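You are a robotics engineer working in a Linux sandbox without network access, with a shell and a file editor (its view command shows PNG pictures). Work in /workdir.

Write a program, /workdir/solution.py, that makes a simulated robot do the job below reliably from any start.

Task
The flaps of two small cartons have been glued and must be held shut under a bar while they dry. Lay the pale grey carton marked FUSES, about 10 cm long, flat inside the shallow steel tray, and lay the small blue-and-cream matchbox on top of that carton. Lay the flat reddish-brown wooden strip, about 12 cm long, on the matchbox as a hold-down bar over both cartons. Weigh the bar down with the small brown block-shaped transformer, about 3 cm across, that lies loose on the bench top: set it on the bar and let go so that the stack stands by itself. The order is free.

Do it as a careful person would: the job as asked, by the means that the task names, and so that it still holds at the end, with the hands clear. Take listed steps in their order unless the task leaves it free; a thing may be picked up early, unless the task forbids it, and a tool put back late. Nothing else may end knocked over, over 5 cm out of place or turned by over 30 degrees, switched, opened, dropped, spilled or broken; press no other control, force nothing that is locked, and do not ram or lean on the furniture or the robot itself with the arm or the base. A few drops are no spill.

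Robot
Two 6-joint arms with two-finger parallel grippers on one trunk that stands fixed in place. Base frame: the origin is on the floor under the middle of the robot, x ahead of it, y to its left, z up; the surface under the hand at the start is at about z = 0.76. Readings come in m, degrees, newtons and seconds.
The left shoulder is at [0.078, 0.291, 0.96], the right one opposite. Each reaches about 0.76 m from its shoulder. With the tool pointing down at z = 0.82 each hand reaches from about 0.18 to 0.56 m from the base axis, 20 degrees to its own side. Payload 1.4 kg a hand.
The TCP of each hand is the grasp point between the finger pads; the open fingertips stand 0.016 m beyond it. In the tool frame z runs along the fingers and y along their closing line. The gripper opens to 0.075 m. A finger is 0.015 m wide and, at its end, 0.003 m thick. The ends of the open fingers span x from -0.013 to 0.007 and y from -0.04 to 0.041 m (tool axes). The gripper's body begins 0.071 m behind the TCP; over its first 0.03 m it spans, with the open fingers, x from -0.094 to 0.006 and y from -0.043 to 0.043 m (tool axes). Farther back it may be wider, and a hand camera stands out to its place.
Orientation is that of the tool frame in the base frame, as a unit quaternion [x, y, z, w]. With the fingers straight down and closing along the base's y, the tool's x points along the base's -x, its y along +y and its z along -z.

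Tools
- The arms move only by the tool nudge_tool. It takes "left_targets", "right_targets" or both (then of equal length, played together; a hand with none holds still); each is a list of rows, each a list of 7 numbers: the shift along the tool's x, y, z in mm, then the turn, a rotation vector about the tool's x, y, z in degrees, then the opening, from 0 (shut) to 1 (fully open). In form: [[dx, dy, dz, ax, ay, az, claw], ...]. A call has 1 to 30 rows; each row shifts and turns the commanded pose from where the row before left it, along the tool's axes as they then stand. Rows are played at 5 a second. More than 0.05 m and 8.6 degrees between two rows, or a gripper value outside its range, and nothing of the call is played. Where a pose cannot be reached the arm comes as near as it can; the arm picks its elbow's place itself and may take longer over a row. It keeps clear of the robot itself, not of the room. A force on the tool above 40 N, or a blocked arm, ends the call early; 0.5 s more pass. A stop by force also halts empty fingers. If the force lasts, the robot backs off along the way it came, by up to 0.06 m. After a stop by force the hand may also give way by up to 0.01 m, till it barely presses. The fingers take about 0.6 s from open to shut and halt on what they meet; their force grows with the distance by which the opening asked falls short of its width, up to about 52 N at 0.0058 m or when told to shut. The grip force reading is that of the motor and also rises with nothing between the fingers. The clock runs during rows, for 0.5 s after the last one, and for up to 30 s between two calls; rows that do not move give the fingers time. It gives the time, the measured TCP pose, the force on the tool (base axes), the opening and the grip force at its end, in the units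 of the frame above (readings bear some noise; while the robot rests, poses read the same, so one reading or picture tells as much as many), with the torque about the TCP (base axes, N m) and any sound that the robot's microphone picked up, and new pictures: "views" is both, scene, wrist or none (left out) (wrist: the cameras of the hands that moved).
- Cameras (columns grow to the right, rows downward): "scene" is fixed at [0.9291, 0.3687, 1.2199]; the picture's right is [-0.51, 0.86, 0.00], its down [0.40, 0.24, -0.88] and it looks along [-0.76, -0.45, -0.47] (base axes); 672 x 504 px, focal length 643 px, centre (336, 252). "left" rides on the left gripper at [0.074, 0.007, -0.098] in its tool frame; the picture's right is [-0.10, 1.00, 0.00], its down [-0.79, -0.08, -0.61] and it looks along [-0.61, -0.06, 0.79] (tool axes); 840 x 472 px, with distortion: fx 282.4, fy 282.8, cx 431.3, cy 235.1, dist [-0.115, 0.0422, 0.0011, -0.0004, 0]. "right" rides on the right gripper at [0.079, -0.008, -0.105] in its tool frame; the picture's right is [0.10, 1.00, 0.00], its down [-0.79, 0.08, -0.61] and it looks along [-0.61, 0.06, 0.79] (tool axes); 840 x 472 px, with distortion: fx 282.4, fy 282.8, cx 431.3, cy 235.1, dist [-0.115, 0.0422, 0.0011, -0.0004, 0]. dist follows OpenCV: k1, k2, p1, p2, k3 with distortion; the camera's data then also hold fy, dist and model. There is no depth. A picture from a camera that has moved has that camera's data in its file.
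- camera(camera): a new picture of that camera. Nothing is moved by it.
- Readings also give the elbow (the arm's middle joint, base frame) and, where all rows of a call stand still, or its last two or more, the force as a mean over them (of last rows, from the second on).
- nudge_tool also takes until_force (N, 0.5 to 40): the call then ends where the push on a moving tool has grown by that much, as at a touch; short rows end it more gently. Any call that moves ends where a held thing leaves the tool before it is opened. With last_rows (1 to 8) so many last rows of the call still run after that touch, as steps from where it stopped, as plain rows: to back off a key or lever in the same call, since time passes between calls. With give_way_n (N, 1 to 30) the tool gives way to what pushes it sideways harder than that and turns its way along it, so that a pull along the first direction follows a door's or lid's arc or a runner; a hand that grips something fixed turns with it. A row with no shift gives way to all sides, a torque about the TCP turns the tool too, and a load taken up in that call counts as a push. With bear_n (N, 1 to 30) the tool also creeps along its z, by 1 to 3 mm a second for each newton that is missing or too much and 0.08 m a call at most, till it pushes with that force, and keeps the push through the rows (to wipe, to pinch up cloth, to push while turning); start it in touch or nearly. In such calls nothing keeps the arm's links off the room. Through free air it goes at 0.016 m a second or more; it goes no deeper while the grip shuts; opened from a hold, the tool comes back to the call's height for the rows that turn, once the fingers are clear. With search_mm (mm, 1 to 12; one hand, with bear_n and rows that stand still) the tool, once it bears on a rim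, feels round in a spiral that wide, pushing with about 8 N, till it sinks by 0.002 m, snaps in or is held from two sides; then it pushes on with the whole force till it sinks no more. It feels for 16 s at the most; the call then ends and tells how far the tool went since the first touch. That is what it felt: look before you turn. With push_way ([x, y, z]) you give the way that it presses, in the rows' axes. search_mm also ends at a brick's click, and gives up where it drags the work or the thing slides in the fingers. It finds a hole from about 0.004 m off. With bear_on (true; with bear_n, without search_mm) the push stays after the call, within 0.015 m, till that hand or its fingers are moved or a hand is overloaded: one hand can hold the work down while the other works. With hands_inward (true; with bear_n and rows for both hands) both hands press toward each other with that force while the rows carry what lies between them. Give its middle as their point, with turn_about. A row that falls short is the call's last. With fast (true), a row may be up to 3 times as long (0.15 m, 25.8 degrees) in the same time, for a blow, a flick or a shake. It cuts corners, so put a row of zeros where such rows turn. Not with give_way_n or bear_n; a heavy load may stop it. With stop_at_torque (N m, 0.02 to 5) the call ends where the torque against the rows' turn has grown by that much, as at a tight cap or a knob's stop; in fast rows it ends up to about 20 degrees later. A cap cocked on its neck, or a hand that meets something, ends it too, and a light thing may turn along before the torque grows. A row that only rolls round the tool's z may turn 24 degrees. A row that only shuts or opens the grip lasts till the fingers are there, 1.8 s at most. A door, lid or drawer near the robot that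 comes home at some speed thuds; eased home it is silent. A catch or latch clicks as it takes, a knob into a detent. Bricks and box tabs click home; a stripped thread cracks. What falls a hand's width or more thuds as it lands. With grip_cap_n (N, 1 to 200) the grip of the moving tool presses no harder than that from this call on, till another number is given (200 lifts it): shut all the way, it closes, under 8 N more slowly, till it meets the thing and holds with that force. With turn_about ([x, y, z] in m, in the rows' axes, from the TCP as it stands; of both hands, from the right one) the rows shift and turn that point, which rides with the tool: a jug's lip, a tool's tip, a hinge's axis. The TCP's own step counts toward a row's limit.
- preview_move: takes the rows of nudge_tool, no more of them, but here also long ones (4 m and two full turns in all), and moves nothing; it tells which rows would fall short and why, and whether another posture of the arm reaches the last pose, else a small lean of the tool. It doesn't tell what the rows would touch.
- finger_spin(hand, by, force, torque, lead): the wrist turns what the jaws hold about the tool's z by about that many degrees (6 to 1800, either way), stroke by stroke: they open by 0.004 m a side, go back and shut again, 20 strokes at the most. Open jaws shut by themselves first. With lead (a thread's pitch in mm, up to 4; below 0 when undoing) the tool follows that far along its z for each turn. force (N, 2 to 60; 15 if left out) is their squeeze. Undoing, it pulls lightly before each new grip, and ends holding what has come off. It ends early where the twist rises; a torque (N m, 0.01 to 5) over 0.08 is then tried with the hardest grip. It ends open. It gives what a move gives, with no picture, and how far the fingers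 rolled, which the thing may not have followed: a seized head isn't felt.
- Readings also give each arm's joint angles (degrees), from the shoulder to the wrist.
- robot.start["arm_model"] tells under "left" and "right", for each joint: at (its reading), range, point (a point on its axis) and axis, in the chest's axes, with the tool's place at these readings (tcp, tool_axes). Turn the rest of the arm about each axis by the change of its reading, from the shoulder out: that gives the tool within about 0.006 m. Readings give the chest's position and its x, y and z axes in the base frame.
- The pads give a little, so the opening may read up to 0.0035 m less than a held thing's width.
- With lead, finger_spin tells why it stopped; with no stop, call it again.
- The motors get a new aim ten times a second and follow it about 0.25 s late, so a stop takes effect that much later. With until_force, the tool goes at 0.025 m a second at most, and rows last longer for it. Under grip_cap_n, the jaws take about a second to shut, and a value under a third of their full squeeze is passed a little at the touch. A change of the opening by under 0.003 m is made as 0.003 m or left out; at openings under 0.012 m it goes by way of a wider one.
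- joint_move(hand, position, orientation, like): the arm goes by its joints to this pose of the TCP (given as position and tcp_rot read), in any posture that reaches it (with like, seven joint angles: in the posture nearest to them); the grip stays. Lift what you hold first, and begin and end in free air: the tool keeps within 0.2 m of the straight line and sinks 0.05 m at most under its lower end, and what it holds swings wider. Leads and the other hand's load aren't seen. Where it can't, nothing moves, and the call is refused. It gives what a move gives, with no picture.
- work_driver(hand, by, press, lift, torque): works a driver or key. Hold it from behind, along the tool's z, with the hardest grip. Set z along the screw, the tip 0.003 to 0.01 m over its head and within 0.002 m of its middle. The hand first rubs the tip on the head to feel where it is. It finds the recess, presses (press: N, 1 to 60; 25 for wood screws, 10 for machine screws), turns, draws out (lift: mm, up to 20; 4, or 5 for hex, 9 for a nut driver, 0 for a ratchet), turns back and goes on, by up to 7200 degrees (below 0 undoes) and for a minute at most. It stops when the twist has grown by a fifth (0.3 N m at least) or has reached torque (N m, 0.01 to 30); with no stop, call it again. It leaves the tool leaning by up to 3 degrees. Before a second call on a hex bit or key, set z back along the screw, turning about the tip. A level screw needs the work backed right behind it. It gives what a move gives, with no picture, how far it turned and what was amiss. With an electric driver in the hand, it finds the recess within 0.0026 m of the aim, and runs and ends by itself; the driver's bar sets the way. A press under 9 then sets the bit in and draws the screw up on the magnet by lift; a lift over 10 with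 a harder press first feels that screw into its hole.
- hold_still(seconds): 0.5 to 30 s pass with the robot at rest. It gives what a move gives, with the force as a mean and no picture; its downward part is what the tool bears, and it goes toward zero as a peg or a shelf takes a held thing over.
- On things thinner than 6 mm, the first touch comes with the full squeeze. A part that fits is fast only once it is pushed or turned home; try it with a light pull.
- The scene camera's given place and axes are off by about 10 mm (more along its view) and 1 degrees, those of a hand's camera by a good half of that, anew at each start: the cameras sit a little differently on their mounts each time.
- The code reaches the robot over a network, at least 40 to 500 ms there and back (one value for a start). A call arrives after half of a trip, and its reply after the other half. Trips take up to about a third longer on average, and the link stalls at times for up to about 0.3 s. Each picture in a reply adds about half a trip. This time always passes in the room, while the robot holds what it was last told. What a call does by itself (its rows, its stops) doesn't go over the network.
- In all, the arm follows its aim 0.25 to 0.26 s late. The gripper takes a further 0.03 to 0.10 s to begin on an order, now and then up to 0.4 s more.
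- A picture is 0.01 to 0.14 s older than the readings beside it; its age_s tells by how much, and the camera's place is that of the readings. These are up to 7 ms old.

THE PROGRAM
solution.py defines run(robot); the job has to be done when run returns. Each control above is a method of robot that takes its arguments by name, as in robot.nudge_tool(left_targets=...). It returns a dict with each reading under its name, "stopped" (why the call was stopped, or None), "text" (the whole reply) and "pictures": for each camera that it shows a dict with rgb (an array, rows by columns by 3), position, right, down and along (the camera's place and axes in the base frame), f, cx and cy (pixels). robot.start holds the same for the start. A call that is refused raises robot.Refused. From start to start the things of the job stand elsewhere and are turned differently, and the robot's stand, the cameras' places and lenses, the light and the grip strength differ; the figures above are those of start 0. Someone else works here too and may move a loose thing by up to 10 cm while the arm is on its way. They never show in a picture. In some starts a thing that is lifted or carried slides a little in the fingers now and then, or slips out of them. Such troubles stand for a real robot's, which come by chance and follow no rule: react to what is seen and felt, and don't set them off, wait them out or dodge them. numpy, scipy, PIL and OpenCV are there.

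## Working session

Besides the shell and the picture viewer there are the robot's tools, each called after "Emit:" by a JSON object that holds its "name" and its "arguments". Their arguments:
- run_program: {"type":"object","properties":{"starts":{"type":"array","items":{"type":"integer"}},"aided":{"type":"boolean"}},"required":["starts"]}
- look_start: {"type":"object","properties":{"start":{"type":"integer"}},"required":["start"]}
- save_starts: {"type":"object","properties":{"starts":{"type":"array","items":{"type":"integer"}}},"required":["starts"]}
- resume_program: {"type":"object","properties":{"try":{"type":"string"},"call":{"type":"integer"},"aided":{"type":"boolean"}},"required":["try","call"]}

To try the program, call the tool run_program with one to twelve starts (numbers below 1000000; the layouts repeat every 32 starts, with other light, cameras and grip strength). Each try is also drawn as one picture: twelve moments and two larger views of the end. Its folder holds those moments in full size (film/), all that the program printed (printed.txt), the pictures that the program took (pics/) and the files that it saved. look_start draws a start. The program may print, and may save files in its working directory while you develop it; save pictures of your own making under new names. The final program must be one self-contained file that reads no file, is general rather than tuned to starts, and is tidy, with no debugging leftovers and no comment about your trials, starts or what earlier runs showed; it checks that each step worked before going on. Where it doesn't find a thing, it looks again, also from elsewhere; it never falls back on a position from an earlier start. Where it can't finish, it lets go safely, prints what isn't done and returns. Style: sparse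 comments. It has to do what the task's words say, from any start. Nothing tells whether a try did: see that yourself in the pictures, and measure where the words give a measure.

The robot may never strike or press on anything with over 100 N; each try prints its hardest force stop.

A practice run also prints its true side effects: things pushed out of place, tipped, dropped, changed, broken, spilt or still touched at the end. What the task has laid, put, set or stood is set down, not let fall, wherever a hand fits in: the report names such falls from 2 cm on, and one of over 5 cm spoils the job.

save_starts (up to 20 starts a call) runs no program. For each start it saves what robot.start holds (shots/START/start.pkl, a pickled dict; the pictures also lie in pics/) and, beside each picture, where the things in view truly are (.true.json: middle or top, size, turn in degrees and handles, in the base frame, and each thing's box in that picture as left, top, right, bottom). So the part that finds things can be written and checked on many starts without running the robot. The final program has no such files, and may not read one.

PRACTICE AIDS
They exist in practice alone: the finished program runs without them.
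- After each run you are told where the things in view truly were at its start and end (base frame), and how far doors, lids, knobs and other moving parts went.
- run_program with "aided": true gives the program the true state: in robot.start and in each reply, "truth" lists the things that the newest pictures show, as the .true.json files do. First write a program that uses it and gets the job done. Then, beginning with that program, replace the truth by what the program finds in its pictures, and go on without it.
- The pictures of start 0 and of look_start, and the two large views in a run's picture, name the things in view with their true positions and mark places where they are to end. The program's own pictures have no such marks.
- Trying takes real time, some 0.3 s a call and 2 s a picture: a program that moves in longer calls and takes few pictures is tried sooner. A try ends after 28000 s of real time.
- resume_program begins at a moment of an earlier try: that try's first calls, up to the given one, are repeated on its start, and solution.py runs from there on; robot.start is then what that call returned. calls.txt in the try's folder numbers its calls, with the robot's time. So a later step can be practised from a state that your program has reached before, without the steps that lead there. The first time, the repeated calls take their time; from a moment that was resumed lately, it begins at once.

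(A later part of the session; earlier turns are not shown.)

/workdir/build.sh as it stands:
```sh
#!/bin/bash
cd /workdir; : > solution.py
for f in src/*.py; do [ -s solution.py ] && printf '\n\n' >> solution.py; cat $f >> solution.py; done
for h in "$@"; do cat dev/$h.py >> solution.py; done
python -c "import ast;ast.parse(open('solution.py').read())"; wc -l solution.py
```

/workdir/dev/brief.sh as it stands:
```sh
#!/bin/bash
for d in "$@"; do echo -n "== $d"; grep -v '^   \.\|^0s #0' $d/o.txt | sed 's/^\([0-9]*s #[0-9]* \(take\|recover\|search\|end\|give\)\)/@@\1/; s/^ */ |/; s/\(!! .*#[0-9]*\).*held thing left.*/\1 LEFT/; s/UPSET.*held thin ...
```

```bash
cd /workdir; ls; ls runs | tail -5; ./build.sh; wc -l solution.py; awk 'length>120' solution.py | head; dev/brief.sh runs/029_* | head -80
```

```text
build.sh
dev
out
pics
runs
shots
solution.py
src
start0
028_start142
029_start147
029_start148
029_start149
029_start154
1708 solution.py
1708 solution.py
== runs/029_start147
#5 take carton @2 |#5 drag carton @2
#10 take carton @4 |#10 drag carton @4 |low [0 0 0] |wiped [-132 25 0] right [367 -156 806] lean -9 [5.7, -1.4, 11.1]
#26 recover  @10
#33 take carton @12 |plan right lean -35 w 0.06 gap 0.075 cost 3.5 |low [0 1 0] |#54 put carton @20 |low [2 1 0] rel [2 1 9] true [2 1 9] |placed True rel [2 0 9] true [2 1 9] twist -0
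#82 take matchbox @30 |#82 drag matchbox @30 |low [-1 -1 2] |wiped [3 53 0] right [424 -36 793] lean -16 [-6.8, -9.0, 9.6]
#98 recover  @36
#105 take matchbox @38 |plan right lean -35 w 0.036 gap 0.058 cost 3.1 |low [-2 -1 -1] |#126 put matchbox @46 |low [-2 -1 0] rel [-3 -1 22] true [-2 -1 22] |placed True rel [3 -3 22] true [-3 -1 22] twist -0
#147 take strip @54 |#147 drag strip @54 |low [-2 1 2] |wiped [-96 -120 0] left [475 -4 792] lean -25 [5.6, 0.5, 8.7]
#164 recover  @60
#171 take strip @62 |plan right lean -40 w 0.03 gap 0.052 cost 3.8 |low [-1 1 -1] |!! #195 LEFT |
#195 recover  @70 |UPSET #195 the strip slipped out |seek strip True [421 -23 766] up [0. 0. 1.] on None best 2.44 2.43 2.43 2.42 true [422 -21 766] 0
#202 take strip @72 |plan right lean -40 w 0.03 gap 0.052 cost 4.2 |low [-1 0 -1] |!! #225 LEFT |
#225 recover  @80 |UPSET #225 the strip slipped out |seek strip True [416 -29 766] up [0. 0. 1.] on None best 2.41 2.40 2.40 2.39 true [417 -27 766] 0
#231 take strip @82 |plan right lean -35 w 0.03 gap 0.052 cost 3.1 |low [-1 0 -1] |#256 put strip @92 |low [-1 0 1] rel [-2 0 14] true [-1 -1 14] |placed True rel [-2 -1 13] true [-2 -1 13] twist -0
#281 take transformer @102 |#281 drag transformer @102 |low [-1 0 2] |wiped [-49 -23 0] left [669 78 792] lean -62 [10.0, 0.2, 7.5]
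#298 recover  @108
#305 take transformer @110 |plan left lean -40 w 0.026 gap 0.048 cost 3.8 |low [0 1 -2] |#331 put transformer @120 |low [0 2 2] rel [0 2 17] true [0 1 17] |placed True rel [0 2 15] true [-1 1 15] twist -90
#362 end
== runs/029_start148
#5 take carton @2 |#5 drag carton @2
#10 take carton @4 |#10 drag carton @4 |low [1 1 1] |wiped [-70 -112 0] right [306 -226 805] lean -8 [2.6, 4.6, 11.4]
#30 recover  @12
#37 take carton @14 |plan right lean -10 w 0.06 gap 0.075 cost 2.1 |low [0 0 -2] |#63 put carton @24 |low [0 1 1] rel [0 1 10] true [0 1 9] |placed True rel [0 1 9] true [0 1 9] twist 0
#92 take matchbox @34 |#92 drag matchbox @34 |low [-1 -2 1] |wiped [66 11 0] right [292 -60 791] lean 4 [-6.4, -2.9, 8.2]
#108 recover  @40
#115 take matchbox @42 |plan right lean 5 w 0.05 gap 0.072 cost 0.9 |low [0 0 -1] |#136 put matchbox @50 |low [0 0 1] rel [0 0 23] true [1 -1 24] |placed True rel [1 -1 22] true [1 -1 22] twist 0
#158 take strip @58 |#158 drag strip @58 |low [0 0 3] |wiped [-53 -107 0] left [475 148 785] lean -21 [3.7, 2.9, 10.2]
#179 recover  @66
#186 take strip @68 |plan left lean 25 w 0.03 gap 0.052 cost 1.9 |low [-1 2 0] |#207 put strip @76 |low [-1 0 0] rel [-1 0 13] true [-1 0 13] |placed True rel [0 0 13] true [-1 0 13] twist 0
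#234 take transformer @86 |#234 drag transformer @86 |low [1 1 4] |wiped [-42 -50 0] left [604 125 788] lean -40 [4.5, 1.2, 7.7]
#256 recover  @94
#263 take transformer @96 |plan left lean -25 w 0.026 gap 0.048 cost 2.0 |low [0 2 -1] |#284 put transformer @104 |low [-1 1 1] rel [-1 1 16] true [-1 2 16] |placed True rel [-1 2 15] true [-1 2 15] twist -90
#315 end
== runs/029_start149
#5 take carton @2 |#5 drag carton @2
#10 take carton @4 |#10 drag carton @4 |UPSET #15 things have moved since the step was planned
#15 recover  @6
#22 take carton @8 |#22 drag carton @8 |low [0 0 0] |wiped [-1 42 0] right [303 -146 807] lean 4 [-1.4, -5.0, 9.0]
#38 recover  @14
#45 take carton @16 |plan right lean -5 w 0.06 gap 0.075 cost 1.2 |low [1 0 0] |#66 put carton @24 |low [-1 1 2] rel [-1 1 11] true [0 0 9] |placed True rel [0 -2 9] true [2 -2 9] twist 0
#89 take matchbox @32 |#89 drag matchbox @32 |low [0 1 2] |wiped [52 51 0] left [347 82 790] lean -0 [-6.0, -1.2, 9.2]
#106 recover  @38
#113 take matchbox @40 |plan left lean 0 w 0.036 gap 0.058 cost 0.7 |low [0 0 -1] |#134 put matchbox @48 |low [1 2 2] rel [1 2 24] true [2 2 25] |placed True rel [2 3 22] true [2 2 22] twist -1
#160 take strip @58 |#160 drag strip @58 |low [-2 1 3] |wiped [86 89 0] left [541 224 788] lean -18 [-11.2, -1.8, 8.8]
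#176 recover  @64
#183 take strip @66 |plan left lean 10 w 0.03 gap 0.052 cost 0.8 |low [0 1 0] |#204 put strip @74 |!! #205 LEFT |
#205 recover  @74 |UPSET #205 the strip slipped out |seek strip True [488 156 766] up [ 0. -0.  1.] on None best 2.43 2.42 2.41 2.34 true [487 157 766] 0
#211 take strip @76 |plan left lean 10 w 0.03 gap 0.052 cost 0.6 |low [-1 2 -1] |#231 put strip @84 |!! #232 LEFT |
#232 recover  @84 |UPSET #232 the strip slipped out |seek strip True [477 145 766] up [0. 0. 1.] on None best 2.46 2.44 2.43 2.43 true [477 146 766] 0
#239 take strip @86 |plan left lean 5 w 0.03 gap 0.052 cost 0.7 |low [1 2 0] |#260 put strip @94 |low [0 0 1] rel [0 0 14] true [0 0 14] |placed True rel [1 1 13] true [0 1 13] twist -0
#286 take transformer @104 |#286 drag transformer @104 |low [1 1 3] |wiped [-63 -76 0] left [554 58 795] lean -39 [5.1, 1.3, 9.1]
#302 recover  @110
#309 take transformer @112 |plan left lean -15 w 0.036 gap 0.058 cost 2.3 |low [2 2 0] |#330 put transformer @120 |low [0 1 0] rel [-1 1 15] true [-1 2 16] |placed True rel [-2 3 15] true [-2 3 15] twist 0
#357 end
== runs/029_start154
#5 take carton @2 |#5 drag carton @2
#10 take carton @4 |#10 drag carton @4 |low [0 0 1] |wiped [75 -103 0] right [358 -278 810] lean 24 [-5.4, 2.8, 7.4]
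#30 recover  @12
#37 take carton @14 |plan right lean 10 w 0.06 gap 0.075 cost 7.8 |low [0 1 1] |#58 put carton @22 |low [-1 1 1] rel [-1 1 10] true [-1 3 9] |placed True rel [-1 1 9] true [-1 3 9] twist -0
#81 take matchbox @30 |#81 drag matchbox @30 |low [-2 0 3] |wiped [59 45 0] right [257 -29 796] lean 26 [-6.3, -6.0, 7.9]
#97 recover  @36
#104 take matchbox @38 |plan right lean 0 w 0.036 gap 0.058 cost 0.7 |low [-1 1 -2] |#125 put matchbox @46 |low [0 0 2] rel [0 0 24] true [0 0 24] |placed True rel [0 0 22] true [-1 0 22] twist -0
#146 take strip @54 |#146 drag strip @54 |low [0 2 2] |wiped [95 -88 0] right [562 -20 785] lean -35 [-6.0, -1.0, 7.4]
#166 recover  @62
#173 take strip @64 |plan left lean -35 w 0.03 gap 0.052 cost 3.5 |low [0 1 0] |#199 put strip @74 |low [1 0 2] rel [2 0 15] true [2 1 16] |placed True rel [2 1 13] true [2 1 13] twist 1
#226 take transformer @84 |#226 drag transformer @84 |low [-3 2 3] |wiped [-34 -40 0] left [516 76 793] lean -20 [4.7, 2.0, 9.7]
#242 recover  @90
#249 take transformer @92 |plan left lean -15 w 0.026 gap 0.048 cost 1.3 |low [-2 2 -1] |#270 put transformer @100 |!! #271 LEFT |
#271 recover  @100 |UPSET #271 the transformer slipped out |seek transformer True [487 68 769] up [-0. -0.  1.] on None best 1.94 1.88 1.86 1.86 true [488 67 769] 0
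#278 take transformer @102 |plan left lean -15 w 0.026 gap 0.048 cost 1.2 |low [-1 2 0] |#298 put transformer @110 |low [0 0 1] rel [1 0 16] true [1 1 17] |placed True rel [1 1 15] true [1 1 15] twist 0
#334 end
```

```bash
cd /workdir; sed -n 1,620p solution.py
```

```text
"""Stack the fuse carton, matchbox, wooden strip and transformer in the steel tray."""
import collections
import itertools

import cv2
import numpy as np
from scipy.optimize import least_squares
from scipy.spatial.transform import Rotation

BENCH = 0.76
DEG = np.pi / 180
UP = np.array([0.0, 0.0, 1.0])
SIZES = {"tray": (0.13, 0.09, 0.02), "carton": (0.105, 0.06, 0.03), "matchbox": (0.05, 0.036, 0.014),
         "strip": (0.12, 0.03, 0.012), "transformer": (0.036, 0.026, 0.018)}
STACK = ["tray", "carton", "matchbox", "strip", "transformer"]
TRAY_WALL, TRAY_FLOOR = 0.003, 0.004
CORE, COIL = (0.0335, 0.026, 0.018), (0.036, 0.0168, 0.0128)


class Upset(Exception):
    """A step did not go as planned."""


class Unfinished(Exception):
    """The job cannot be finished."""


# ---------------------------------------------------------------- geometry

def turn(axis, angle):
    angle = np.asarray(angle, float)
    i, j = (axis + 1) % 3, (axis + 2) % 3
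    m = np.zeros(angle.shape + (3, 3))
    m[..., axis, axis] = 1
    m[..., i, i] = m[..., j, j] = np.cos(angle)
    m[..., j, i] = np.sin(angle)
    m[..., i, j] = -np.sin(angle)
    return m


def pose(rot=np.eye(3), pos=np.zeros(3)):
    rot, pos = np.asarray(rot, float), np.asarray(pos, float)
    m = np.zeros(np.broadcast_shapes(rot.shape[:-2], pos.shape[:-1]) + (4, 4))
    m[..., :3, :3], m[..., :3, 3], m[..., 3, 3] = rot, pos, 1
    return m


def inverse(m):
    rot = np.swapaxes(m[..., :3, :3], -1, -2)
    return pose(rot, -(rot @ m[..., :3, 3:])[..., 0])


def carry(m, points):
    return points @ np.swapaxes(m[..., :3, :3], -1, -2) + m[..., None, :3, 3]


def shifted(m, by):
    return pose(m[..., :3, :3], m[..., :3, 3] + by)


def raised(m, height):
    return shifted(m, np.multiply.outer(height, UP))


def stepped(m, step):
    """Pose m after a shift and a turn (rotation vector) in its own axes."""
    rot = Rotation.from_rotvec(step[..., 3:].reshape(-1, 3)).as_matrix()
    return m @ pose(rot.reshape(*step.shape[:-1], 3, 3), step[..., :3])


def step_between(a, b):
    m = inverse(a) @ b
    return np.r_[m[:3, 3], Rotation.from_matrix(m[:3, :3]).as_rotvec()]


def step_change(m):
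    """Turns a small step in some frame into the same step in the frame m, given in that one."""
    back = m[:3, :3].T
    return np.block([[back, back @ np.cross(m[:3, 3], np.eye(3))], [np.zeros((3, 3)), back]])


def unit(v):
    return v / (np.linalg.norm(v, axis=-1, keepdims=True) + 1e-12)


def wrap(angle, period=2 * np.pi):
    return (angle + period / 2) % period - period / 2


def heading(m):
    return np.arctan2(m[..., 1, 0], m[..., 0, 0])


def box_distance(points, where, size):
    q = np.abs((points - where[:3, 3]) @ where[:3, :3]) - np.asarray(size) / 2
    return np.linalg.norm(np.maximum(q, 0), axis=-1) + np.minimum(q.max(-1), 0)


def box_points(size, spacing=0.015):
    axes = [np.linspace(-s / 2, s / 2, max(2, int(s / spacing) + 1)) for s in size]
    return np.stack(np.meshgrid(*axes, indexing="ij"), -1).reshape(-1, 3)


def behind(points, where, size):
    """Which points a box hides from a camera at the origin."""
    eye = inverse(where)[:3, 3]
    rays = points @ where[:3, :3] + 1e-12
    a, b = ((side * np.asarray(size) / 2 - eye) / rays for side in (-1, 1))
    enter, leave = np.minimum(a, b).max(-1), np.maximum(a, b).min(-1)
    return (enter < leave) & (enter < 1) & (leave > 0)


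# ---------------------------------------------------------------- arm and hand

DOWN = np.diag([-1.0, 1.0, -1.0])
UPPER, FORE, FORE_BEND = 0.264, np.hypot(0.245, 0.06), np.arctan2(0.06, 0.245)
SHOULDER_OUT, WRIST_LINK = 0.02, 0.074
WRIST_TO_TCP = np.array([0.044, 0.0, 0.1663])
JOINT_LOW = np.array([-140, -88, 29, -88, -88, -118]) * DEG
JOINT_HIGH = np.array([140, 118, 175, 88, 88, 118]) * DEG
FULL_GAP = 0.075


def tool_axes(yaw, lean):
    """Fingers down, closing across `yaw`, leaning along it."""
    return turn(2, yaw) @ turn(1, -np.asarray(lean)) @ DOWN


def solve_joints(base, tcp):
    """Joint angles for TCP poses, and how far the elbow is from being stretched."""
    w = tcp[..., :3, 3] - tcp[..., :3, :3] @ WRIST_TO_TCP - base
    swing = np.arctan2(w[..., 1], w[..., 0])
    rot = turn(2, -swing) @ tcp[..., :3, :3]
    pitch = np.arctan2(-rot[..., 2, 2], rot[..., 0, 2])
    side = np.arcsin(np.clip(rot[..., 1, 2], -1, 1))
    u = np.hypot(w[..., 0], w[..., 1]) - SHOULDER_OUT - WRIST_LINK * np.cos(pitch)
    v = w[..., 2] + WRIST_LINK * np.sin(pitch)
    bend = np.arccos(np.clip((u * u + v * v - UPPER ** 2 - FORE ** 2) / (2 * UPPER * FORE), -1, 1))
    lift = np.pi / 2 - np.arctan2(v, u) - np.arctan2(FORE * np.sin(bend), UPPER + FORE * np.cos(bend))
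    elbow = bend + FORE_BEND
    rest = np.swapaxes(turn(1, pitch - np.pi / 2) @ turn(0, side) @ DOWN, -1, -2) @ rot
    q = np.stack([swing, lift, elbow, wrap(pitch - lift - elbow + np.pi / 2), side, heading(rest)], -1)
    return q, UPPER + FORE - np.hypot(u, v)


def arm_shape(base, q):
    """TCP poses for joint angles, and the elbow, forearm end and wrist points."""
    swing, lift, elbow, flex, side, roll = np.moveaxis(q, -1, 0)
    plane = turn(2, swing)

    def link(length, from_upright):
        return length * (plane @ turn(1, from_upright))[..., 2]

    a = base + SHOULDER_OUT * plane[..., 0] + link(UPPER, lift)
    b = a + link(FORE, lift + elbow - FORE_BEND)
    c = b + link(WRIST_LINK, lift + elbow + flex)
    rot = plane @ turn(1, lift + elbow + flex - np.pi) @ turn(0, side) @ DOWN @ turn(2, roll)
    return pose(rot, c + rot @ WRIST_TO_TCP), np.stack([a, b, c], -2)


# Finger outline in the tool frame: z, front x, back x, inner y and outer y beyond the half gap.
FINGER = np.array([
    [16.0, 5.3, -3.0, 0.0, 3.4],
    [6.0, 6.6, -13.9, 0.2, 4.2],
    [-10.0, 5.9, -28.8, 1.1, 7.6],
    [-32.0, 5.9, -48.7, 2.5, 16.9],
    [-54.0, 7.1, -67.4, 3.4, 24.5],
    [-71.0, 7.0, -94.0, 4.0, 27.0]]) / 1000
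HAND_BODY = [((0.1, 0.13, 0.03), (-0.043, 0, -0.079)), ((0.09, 0.08, 0.16), (-0.044, 0, -0.17)),
             ((0.11, 0.045, 0.045), (0.052, 0, -0.113))]
PAD = np.array([-0.002, 0.0, 0.009])
SIGHT_LINE = np.linspace([0.0, 0.0, 0.04], [0.077, 0.0, -0.1], 12)
FRICTION = np.array([0.2, 0.8, 0.45, 0.35, 0.3, 0.3]) * DEG
PARKED = np.array([15, -20, 75, 45, 0, 0]) * DEG
TUCKED = np.array([0, -30, 105, 85, 0, 0]) * DEG
GRIP_FORCE, WIPE_FORCE = 25, 7
CLEAR_OF_PLATE = 0.205


def lifted(tcp, height):
    """A pose that much higher; close to the robot's shoulder plate, farther ahead as well."""
    ahead = np.clip(CLEAR_OF_PLATE - tcp[..., 0, 3], 0, height)
    return shifted(raised(tcp, height), np.multiply.outer(ahead, [1, 0, 0]))


def finger_points(gap, levels):
    """Corners of both fingers at the given tool z: finger, level, corner, xyz."""
    front, back, inner, outer = (np.interp(-levels, -FINGER[:, 0], FINGER[:, i]) for i in range(1, 5))
    x = np.stack([front, front, back, back], -1)
    y = np.stack([inner, outer, outer, inner], -1) + gap / 2
    z = np.repeat(levels[:, None], 4, 1)
    return np.stack([np.stack([x, sign * y, z], -1) for sign in (-1, 1)])


def hand_balls(gap):
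    """The hand as points with radii, in the tool frame."""
    fingers = finger_points(gap, np.array([16, 8, 0, -10, -20, -32, -44, -56, -71]) / 1000).reshape(-1, 3)
    body = [[x, y, -0.086, 0.018] for x in (-0.008, -0.08) for y in (-0.03, 0.0, 0.03)]
    body += [[-0.044, 0, -0.13, 0.034], [0.04, 0, -0.115, 0.012], [0.085, 0, -0.112, 0.021]]
    return np.vstack([np.c_[fingers, np.zeros(len(fingers))], body])


class Arm:
    """One arm, with the pose it was last told and the pose it reads."""

    def __init__(self, rig, name):
        self.rig, self.name = rig, name
        self.side = 1 if name == "left" else -1
        self.base = np.array([0.06, 0.3 * self.side, 0.96])
        self.told = self.read
        self.claw = min(1.0, self.gap / FULL_GAP)
        self.error, self.parked = np.eye(4), False

    @property
    def read(self):
        state = self.rig.state
        return pose(Rotation.from_quat(state[self.name + "_tcp_rot"]).as_matrix(), state[self.name + "_position"])

    @property
    def gap(self):
        return self.rig.state[self.name + "_finger_gap"]

    def joints(self, tcp):
        return solve_joints(self.base, tcp)[0]

    def tcp(self, q):
        return arm_shape(self.base, q)[0]

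    def margins(self, tcp):
        q, slack = solve_joints(self.base, tcp)
        return slack, np.minimum(q - JOINT_LOW, JOINT_HIGH - q).min(-1)

    def within_reach(self, tcp, stiff=0.05):
        """The nearest pose that the joints allow; `stiff` is the shift in m that is as bad as a radian of turn."""
        q = self.joints(tcp)
        low, high = JOINT_LOW + 1.5 * DEG, JOINT_HIGH - 1.5 * DEG
        if np.all((q > low) & (q < high)):
            return tcp
        weights = np.repeat([1, stiff], 3) * 1000
        fit = least_squares(lambda q: step_between(tcp, self.tcp(q)) * weights,
                            np.clip(q, low + 1e-3, high - 1e-3), bounds=(low, high), max_nfev=25)
        return self.tcp(fit.x)

    def above(self, tcp, height):
        return self.within_reach(lifted(tcp, height), 0.2)

    def line(self, start, end, step=0.024, angle=6.5 * DEG):
        """Poses from start to end, evenly spaced in the joints."""
        q0, q1 = self.joints(start), self.joints(end)
        for n in range(1 + int(np.abs(q1 - q0).max() / angle), 120):
            path = self.tcp(q0 + np.linspace(0, 1, n + 1)[:, None] * (q1 - q0))
            moves = inverse(path[:-1]) @ path[1:]
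            if (np.linalg.norm(moves[:, :3, 3], axis=1).max() <= step
                    and Rotation.from_matrix(moves[:, :3, :3]).magnitude().max() <= angle):
                break
        return list(path[1:])

    def play(self, path, **options):
        """Send the poses as rows."""
        for first in range(0, len(path), 30):
            rows, last = [], self.told
            for target in path[first:first + 30]:
                step = step_between(last, target)
                rows.append([*map(float, step[:3] * 1000), *map(float, step[3:] / DEG), float(self.claw)])
                last = target
            reply = self.rig.call("nudge_tool", **{self.name + "_targets": rows}, **options)
            trouble = reply["stopped"] or ("out of reach" in reply["text"] and "out of reach")
            self.told = self.read if trouble else last
            if trouble:
                raise Upset(f"the {self.name} arm stopped: {trouble}")

    def go(self, *stations, step=0.024):
        """Move through the stations and come to rest near the last."""
        self.parked = False
        path, last = [], self.told
        for station in stations:
            path += self.line(last, station, step)
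            last = station
        self.play(path + [last])

    def arrive(self, target, stations=(), again=False):
        """Come to the target with every joint turning the way it will turn on a further descent.

        The joints' friction then leaves the same lag each time, and a second arrival takes it out.
        """
        self.parked = False
        goal = self.joints(target)
        way = np.where(goal - self.joints(raised(target, 0.004)) < -1e-6, -1.0, 1.0)
        lead = self.joints(self.told) - self.joints(self.read) if again else way * FRICTION
        lead = np.clip(lead, -2 * FRICTION, 2 * FRICTION)
        above = self.joints(self.within_reach(raised(target, 0.006), 0.2))
        end, via = (self.tcp(np.clip(q, JOINT_LOW, JOINT_HIGH))
                    for q in (goal + lead, above - way * FRICTION * [1.5, 1, 1, 1, 1.5, 1.5]))
        path, last = [], self.told
        for station in (*stations, via):
            path += self.line(last, station)
            last = station
        self.play(path + [via] + self.line(via, end, 0.003) + [end])

    def descend(self, target):
        """Sink straight to the target; False if something stopped the hand first."""
        usual = np.abs(target[2, 3] - self.tcp(self.joints(target) + np.diag(FRICTION))[:, 2, 3]).sum()
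        least_lag = (self.read - self.told)[2, 3]
        for _ in range(40):
            height = (self.read - target)[2, 3]
            if height < 0.0007:
                return True
            drop = min(np.clip(height - 0.004, 0.003, 0.008), max(height, 0.0015))
            aside = np.clip(0.5 * (target - self.read)[:2, 3], -drop / 3, drop / 3)
            end = shifted(self.told, [*aside, -drop])
            self.play(self.line(self.told, end, 0.002) + [end])
            left, lag = (self.read - target)[2, 3], (self.read - self.told)[2, 3]
            least_lag = min(lag, least_lag + 0.0005)
            pressing = left < 0.003 or lag > (least_lag + 0.003 if left < 0.005 else usual + 0.007)
            if height - left < 0.4 * drop and pressing:
                break
        return False

    def wipe(self, way):
        """Move along a level way, bearing down lightly."""
        path = [shifted(self.told, share * way) for share in np.r_[np.zeros(5), np.linspace(0, 1, 22)]]
        self.play(path, bear_n=WIPE_FORCE, push_way=[*map(float, -self.told[2, :3])])
        self.told = self.read

    def anchor(self):
        """Tell the arm in absolute terms to be where it is; rows that were cut short leave its aim unknown."""
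        read, state = self.read, self.rig.state
        try:
            self.rig.call("joint_move", hand=self.name, position=state[self.name + "_position"],
                          orientation=state[self.name + "_tcp_rot"], like=state[self.name + "_joint angles"])
        except self.rig.robot.Refused:
            return
        self.told = read

    def relax(self):
        """Drop the lead, so that the arm stays put and presses on nothing."""
        self.play(self.line(self.told, self.read, 0.008))

    def set_gap(self, gap, rows=1, **options):
        self.claw = float(np.clip(gap / FULL_GAP, 0, 1))
        self.play([self.told] * rows, **options)

    def park(self):
        """Fold the arm up high, out of the other arm's way and the cameras' view."""
        if self.parked:
            return
        q = self.joints(self.read)
        inward = PARKED * [-self.side, 1, 1, 1, 1, 1]
        stations = []
        if self.read[2, 3] < 0.94:
            stations.append(self.above(self.read, 0.94 - self.read[2, 3]))
        if -self.side * q[0] < PARKED[0]:
            stations.append(self.tcp(np.r_[q[0], TUCKED[1:]]))
        self.go(*stations, self.tcp(np.r_[q[0], inward[1:]]), self.tcp(inward), step=0.04)
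        if np.linalg.norm((self.read - self.told)[:3, 3]) > 0.05:
            raise Upset(f"the {self.name} arm did not get out of the way")
        self.parked = True


class Rig:
    """The robot with its newest readings."""

    def __init__(self, robot):
        self.robot = robot
        self.state = dict(robot.start)
        self.arms = [Arm(self, "left"), Arm(self, "right")]

    def call(self, control, **arguments):
        reply = getattr(self.robot, control)(**arguments)
        self.state.update(reply)
        return reply

    def picture(self, camera):
        return self.call("camera", camera=camera)["pictures"][camera]


# ---------------------------------------------------------------- pictures

# Colours as log brightness, pinkness and yellowness, all against the bench: share, mean, spread.
COLOURS = {
    "tray": [
        (0.090, -0.79, -0.002, -0.03, 0.31, 0.012, 0.067), (0.034, -0.13, -0.011, -0.14, 0.26, 0.008, 0.036),
        (0.029, -0.79, 0.030, -0.15, 0.46, 0.031, 0.073)],
    "carton": [
        (0.104, 0.09, 0.041, -0.19, 0.25, 0.013, 0.056), (0.051, -0.65, 0.057, -0.14, 0.33, 0.022, 0.067)],
    "matchbox": [
        (0.031, 0.27, -0.024, -0.11, 0.19, 0.009, 0.025), (0.040, -1.01, 0.222, 0.11, 0.29, 0.057, 0.109),
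        (0.059, 0.02, -0.134, -0.32, 0.27, 0.034, 0.066), (0.025, -0.30, -0.006, 0.05, 0.44, 0.023, 0.103)],
    "strip": [
        (0.030, -0.71, 0.091, 0.38, 0.25, 0.024, 0.089), (0.141, -0.01, 0.085, 0.21, 0.25, 0.024, 0.070)],
    "transformer": [
        (0.007, -1.56, 0.013, 0.19, 0.23, 0.017, 0.097), (0.026, -0.99, 0.115, 0.25, 0.31, 0.039, 0.112),
        (0.096, -0.66, 0.027, -0.03, 0.31, 0.014, 0.062)],
    "bench": [
        (0.092, -0.13, 0.005, 0.03, 0.17, 0.007, 0.035), (0.084, 0.10, -0.002, -0.01, 0.13, 0.006, 0.028)],
    "other": [
        (0.053, -0.78, 0.005, -0.02, 0.72, 0.019, 0.141), (0.008, -0.51, -0.068, 0.37, 0.61, 0.115, 0.375)]}
GRAIN = np.array([0.16, 0.016, 0.05], np.float32)
WORK_MIDDLE = np.array([0.5, -0.08, BENCH])


def blur(image, sigma):
    return cv2.GaussianBlur(image, (0, 0), sigma)


def look_up(image, pixels):
    flat = pixels.reshape(-1, 2).astype(np.float32)
    rows = np.resize(flat, (len(flat) // 1024 + 1, 1024, 2))
    values = cv2.remap(image, rows, None, cv2.INTER_LINEAR).reshape(rows.size // 2, -1)
    return values[:len(flat)].reshape(*pixels.shape[:-1], values.shape[1])


class View:
    """A picture with its lens and the maps that things are matched against."""

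    def __init__(self, picture):
        self.stated = pose(np.array([picture["right"], picture["down"], picture["along"]]).T, picture["position"])
        self.focal = np.array([picture["f"], picture.get("fy", picture["f"])], np.float32)
        self.centre = np.array([picture["cx"], picture["cy"]], np.float32)
        self.bend = [float(k) for k in picture.get("dist", np.zeros(4))[:4]]
        r, g, b = np.moveaxis(np.log(np.asarray(picture["rgb"], np.float32)[..., :3] + 6), -1, 0)
        yellow = (r + g) / 2 - b
        self.colour = np.dstack([(r + g + b) / 3, blur(r - g - 0.44 * yellow, 0.8), blur(yellow, 0.8)])
        self.free = np.ones(r.shape, np.float32)
        self.shares = self.ridges = None

    def project(self, points):
        """Pixels of points given in the camera's frame."""
        depth = np.maximum(points[..., 2], 0.01)
        x, y = points[..., 0] / depth, points[..., 1] / depth
        k1, k2, p1, p2 = self.bend
        r = np.minimum(x * x + y * y, 4)
        k = 1 + r * (k1 + k2 * r) + 2 * (p1 * y + p2 * x)
        return np.stack([x * k + p2 * r, y * k + p1 * r], -1) * self.focal + self.centre

    def cover(self, points, margin, mask=None):
        """Blank out the convex body with these corners."""
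        mask = self.free if mask is None else mask
        a, b = np.triu_indices(len(points), 1)
        between = points[a] + np.linspace(0, 1, 4)[:, None, None] * (points[b] - points[a])
        hull = cv2.convexHull(self.project(between.reshape(-1, 3)).round().astype(np.int32))
        cv2.fillConvexPoly(mask, hull, 0)
        cv2.polylines(mask, [hull], True, 0, int(2 * margin + 1))

    def bench_colour(self, camera):
        """The commonest colour where the bench should be, and the share of the picture that has it."""
        rows, columns = np.mgrid[4:self.free.shape[0]:8, 4:self.free.shape[1]:8].reshape(2, -1)
        rays = np.c_[(np.c_[columns, rows] - self.centre) / self.focal, np.ones(len(rows))] @ camera[:3, :3].T
        spots = camera[:3, 3] + rays * ((BENCH - camera[2, 3]) / np.minimum(rays[:, 2], -1e-3))[:, None]
        on = (np.linalg.norm(spots - WORK_MIDDLE, axis=1) < 0.3) & (self.free[rows, columns] > 0)
        colours = self.colour[rows, columns][on]
        colours = colours[colours[:, 0] > 4.1]
        if len(colours) < 50:
            return np.array([4.7, 0.03, 0.33], np.float32), 0.0
        near = np.exp(-0.5 * (((colours[::len(colours) // 60 + 1, None] - colours) / GRAIN) ** 2).sum(-1))
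        weights = near[near.sum(1).argmax()]
        for _ in range(6):
            middle = weights @ colours / weights.sum()
            weights = np.exp(-0.5 * (((colours - middle) / (GRAIN * [2, 1, 1])) ** 2).sum(-1))
        return middle.astype(np.float32), weights.sum() / len(rows)

    def interpret(self, bench):
        """Work out each pixel's chance of being each thing, and the way its edge runs."""
        colour = blur(self.colour, 0.8) - bench
        likely = {}
        for name, blobs in COLOURS.items():
            likely[name] = 1e-12
            for share, *rest in blobs:
                mean, spread = np.float32(rest[:3]), np.float32(rest[3:])
                off = ((colour - mean) / spread) ** 2 @ np.ones(3, np.float32)
                likely[name] = likely[name] + np.float32(share / spread.prod()) * np.exp(-0.5 * np.minimum(off, 60))
        total = sum(likely.values())
        self.shares = {name: value / total for name, value in likely.items()}
        dx, dy = (cv2.Sobel(colour / GRAIN, -1, *order, scale=1 / 8) for order in ((1, 0), (0, 1)))
        xx, yy, xy = (blur((a * b) @ np.ones(3, np.float32), 1.0) for a, b in ((dx, dx), (dy, dy), (dx, dy)))
        self.ridges = np.dstack([xx - yy, 2 * xy]) / (xx + yy + 0.25)[..., None]


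def rails(rings, count, trim=0.0):
    """Samples along the lengthwise edges of a loft: point, half a step along, and both faces' normals."""
    along, across = np.diff(rings, axis=0), np.roll(rings, -1, 1) - rings
    normals = unit(np.cross(across[:-1] + across[1:], along + np.roll(along, -1, 1)))
    outward = rings + across / 2 - rings.mean(1, keepdims=True)
    normals *= np.sign((normals * outward[1:]).sum(-1, keepdims=True))
    shares = trim + (1 - 2 * trim) * (np.arange(count) + 0.5)[:, None, None, None] / count
    parts = np.broadcast_arrays(rings[:-1] + shares * along, along * (0.5 - trim) / count,
                                normals, np.roll(normals, 1, 1))
    return np.stack(parts, -2).reshape(-1, 4, 3)


def box_edges(size, spacing, corner):
    edges = []
    for axis, length in enumerate(size):
        rings = np.array([[[end, -1, -1], [end, 1, -1], [end, 1, 1], [end, -1, 1]] for end in (-1, 1)])
        trim = min(corner / length, 0.2)
        edges.append(rails(np.roll(rings, axis, -1) * np.array(size) / 2, max(1, round(length / spacing)), trim))
    return np.concatenate(edges)


def tray_edges(spacing, thin):
    """The tray's rim, as a thin blade or as the top of a box, and the line round its floor for flat views."""
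    rings = []
    for inset in (TRAY_WALL * thin, 3 * TRAY_WALL):
        edges = box_edges(np.array(SIZES["tray"]) - [inset, inset, TRAY_WALL * thin], spacing, 0.011)
        rings.append(edges[edges[:, 0, 2] > 0.98 * edges[:, 0, 2].max()])
    rim, floor = rings
    if thin:
        side = rim[:, 2] + rim[:, 3] - UP
        rim[:, 2], rim[:, 3] = 0.02 * UP + side, 0.02 * UP - side
    floor[:, 0, 2] = TRAY_FLOOR + 0.001 - SIZES["tray"][2] / 2
    floor[:, 2] = floor[:, 3] = unit(-floor[:, 2] - floor[:, 3])
    return np.concatenate(rings)


def transformer_edges(spacing):
    """The transformer's core, and the coil that shows at both its ends."""
    coil = box_edges(COIL, spacing, 0.001)
    coil = coil[np.abs(coil[:, 0, 0]) > 0.49 * COIL[0]]
    coil[:, 2] = coil[:, 3] = np.sign(coil[:, 0]) * [1, 0, 0]
    return np.concatenate([box_edges(CORE, spacing, 0.002), coil])


def finger_edges(gap):
    return np.concatenate([rails(rings, 3) for rings in finger_points(gap, np.array([14, 6, -10, -32, -50]) / 1000)])


def facing(normals, points):
    """Cosines between the normals and the way to the camera."""
    return -(normals * unit(points)).sum(-1)


def edge_lines(view, edges, where, rounding=0.0):
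    """The edges in view: their picks, pixels, half steps, outward normals, and pixels per step of the pose."""
    points = carry(where, edges[:, 0])
    along, first, second = np.moveaxis(edges[:, 1:] @ where[:3, :3].T, 1, 0)
    most, least = np.sort([facing(first, points), facing(second, points)], 0)[::-1]
    outward = unit(np.cross(along, points))
    outward *= np.sign((outward * (first + second)).sum(-1, keepdims=True))
    rim = least < 0.06
    points = points + rounding * (np.where(rim[:, None], outward, unit(first + second)) - first - second)
    pixels = view.project(points)
    steps = view.project(points + along) - pixels
    normals = unit(steps[:, ::-1] * [1, -1])
    normals *= np.sign((normals * (view.project(points + 0.001 * outward) - pixels)).sum(-1, keepdims=True))
    pull = np.stack([(normals * (view.project(points + 1e-4 * axis) - pixels)).sum(-1) / 1e-4
                     for axis in where[:3, :3].T], -1)
    shown = (most > 0.06) & (points[:, 2] > 0.03) & (np.linalg.norm(steps, axis=1) > 1.0)
    return shown, rim, points, pixels, steps, normals, np.c_[pull, np.cross(edges[:, 0], pull)]


def edge_strength(view, pixels, steps, normals, reach, bright_line):
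    """How strong an edge is at each half pixel to either side of where it is expected."""
    offsets = np.arange(-reach - 2, reach + 2.1, 0.5)
    grid = (pixels[:, None, None] + offsets[:, None, None] * normals[:, None, None]
            + np.linspace(-0.85, 0.85, 7)[:, None] * steps[:, None, None])
    profile = look_up(view.colour, grid).mean(2) / GRAIN
    step = (profile[:, 6:-2] - profile[:, 2:-6]) / 2
    line = profile[:, 4:-4, 0] - np.maximum(profile[:, 8:, 0], profile[:, :-8, 0])
    strength = np.linalg.norm(step, axis=-1) + bright_line[:, None] * np.maximum(line, 0)
    return offsets[4:-4], strength, step[..., 0]


def nearest_peaks(offsets, strength, expected, width):
    """Per edge the offset and strength of the peak that best suits the expected offset."""
    left, middle, right = strength[:, :-2], strength[:, 1:-1], strength[:, 2:]
    places = offsets[1:-1] + 0.25 * (right - left) / np.maximum(2 * middle - left - right, 1e-6)
    merit = np.where((middle > left) & (middle >= right), middle, 0)
    best = (merit * np.exp(-0.5 * np.minimum(((places - expected[:, None]) / width) ** 2, 60))).argmax(1)
    rows = np.arange(len(best))
    return np.clip(places[rows, best], offsets[0], offsets[-1]), merit[rows, best]


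def fit_edges(view, edges, where, expected, spread, usable, rounding=0.0, bright_line=False, dark=False):
    """Draw a pose onto the picture's edges. Returns it, what the edges tell of it, and how many agree."""
    precision = np.linalg.inv(spread)
    bright_line = np.broadcast_to(bright_line, len(edges))
    for width in (2.5, 1.5, 1.0):
        shown, rim, points, pixels, steps, normals, slope = edge_lines(view, edges, where, rounding)
        pick = shown & usable(points) & (look_up(view.free, pixels)[:, 0] > 0.9)
        if pick.sum() < 3:
            return where, np.zeros((6, 6)), np.zeros(6), 0.0
        offsets, strength, rise = edge_strength(view, pixels[pick], steps[pick], normals[pick],
                                                round(2.4 * width) + 1, bright_line[pick])
        if dark:
            strength = np.where(rim[pick, None], np.maximum(rise, 0), np.abs(rise))
        slope, length = slope[pick], np.minimum(np.linalg.norm(steps[pick], axis=1) / 6, 1)
        drift, step = step_between(expected, where), np.zeros(6)
        for _ in range(4):
            found, merit = nearest_peaks(offsets, strength, slope @ step, width)
            agree = merit ** 2 / (merit ** 2 + 0.25) / (1 + ((found - slope @ step) / (0.8 * width)) ** 2)
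            weighted = slope.T * agree * length
            step = np.linalg.solve(precision + weighted @ slope, weighted @ found - precision @ drift)
        where = stepped(where, step)
    return where, weighted @ slope, weighted @ (found - slope @ step), agree @ length / length.sum()


def best_pose(rate, where, spread, chance, tries=1200):
    """The best rated pose, or set of poses, among those that the spread allows."""
    lever = np.resize(np.repeat([1, 0.05], 3), len(spread))
    sizes, ways = np.linalg.eigh(spread * np.outer(lever, lever))
    root = (ways * np.sqrt(np.abs(sizes)))[:, -9:].T / lever
    draws = 1.3 * chance.standard_normal((tries, len(root)))
    draws[0] = 0
    for scatter in (0.5, 0.3, 0.15, 0.08, 0.0):
        poses = stepped(where, (draws @ root).reshape(-1, *where.shape[:-2], 6))
        order = np.argsort(0.006 * (draws ** 2).sum(1) - rate(poses))[:16]
        draws = np.r_[draws[order], np.repeat(draws[order], 16, 0) + chance.normal(0, scatter, (256, len(root)))]
    return poses[order[0]]


class Shape:
    """A thing as samples on its edges and faces."""

    def __init__(self, name):
        self.name, size = name, np.array(SIZES[name])
        self.rounding = {"strip": 0.002, "tray": 0.001}.get(name, 0.0005)
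        self.bright_line = name == "tray"
        if name == "tray":
            self.rough, self.fine = tray_edges(0.026, False), tray_edges(0.011, True)
        elif name == "transformer":
```

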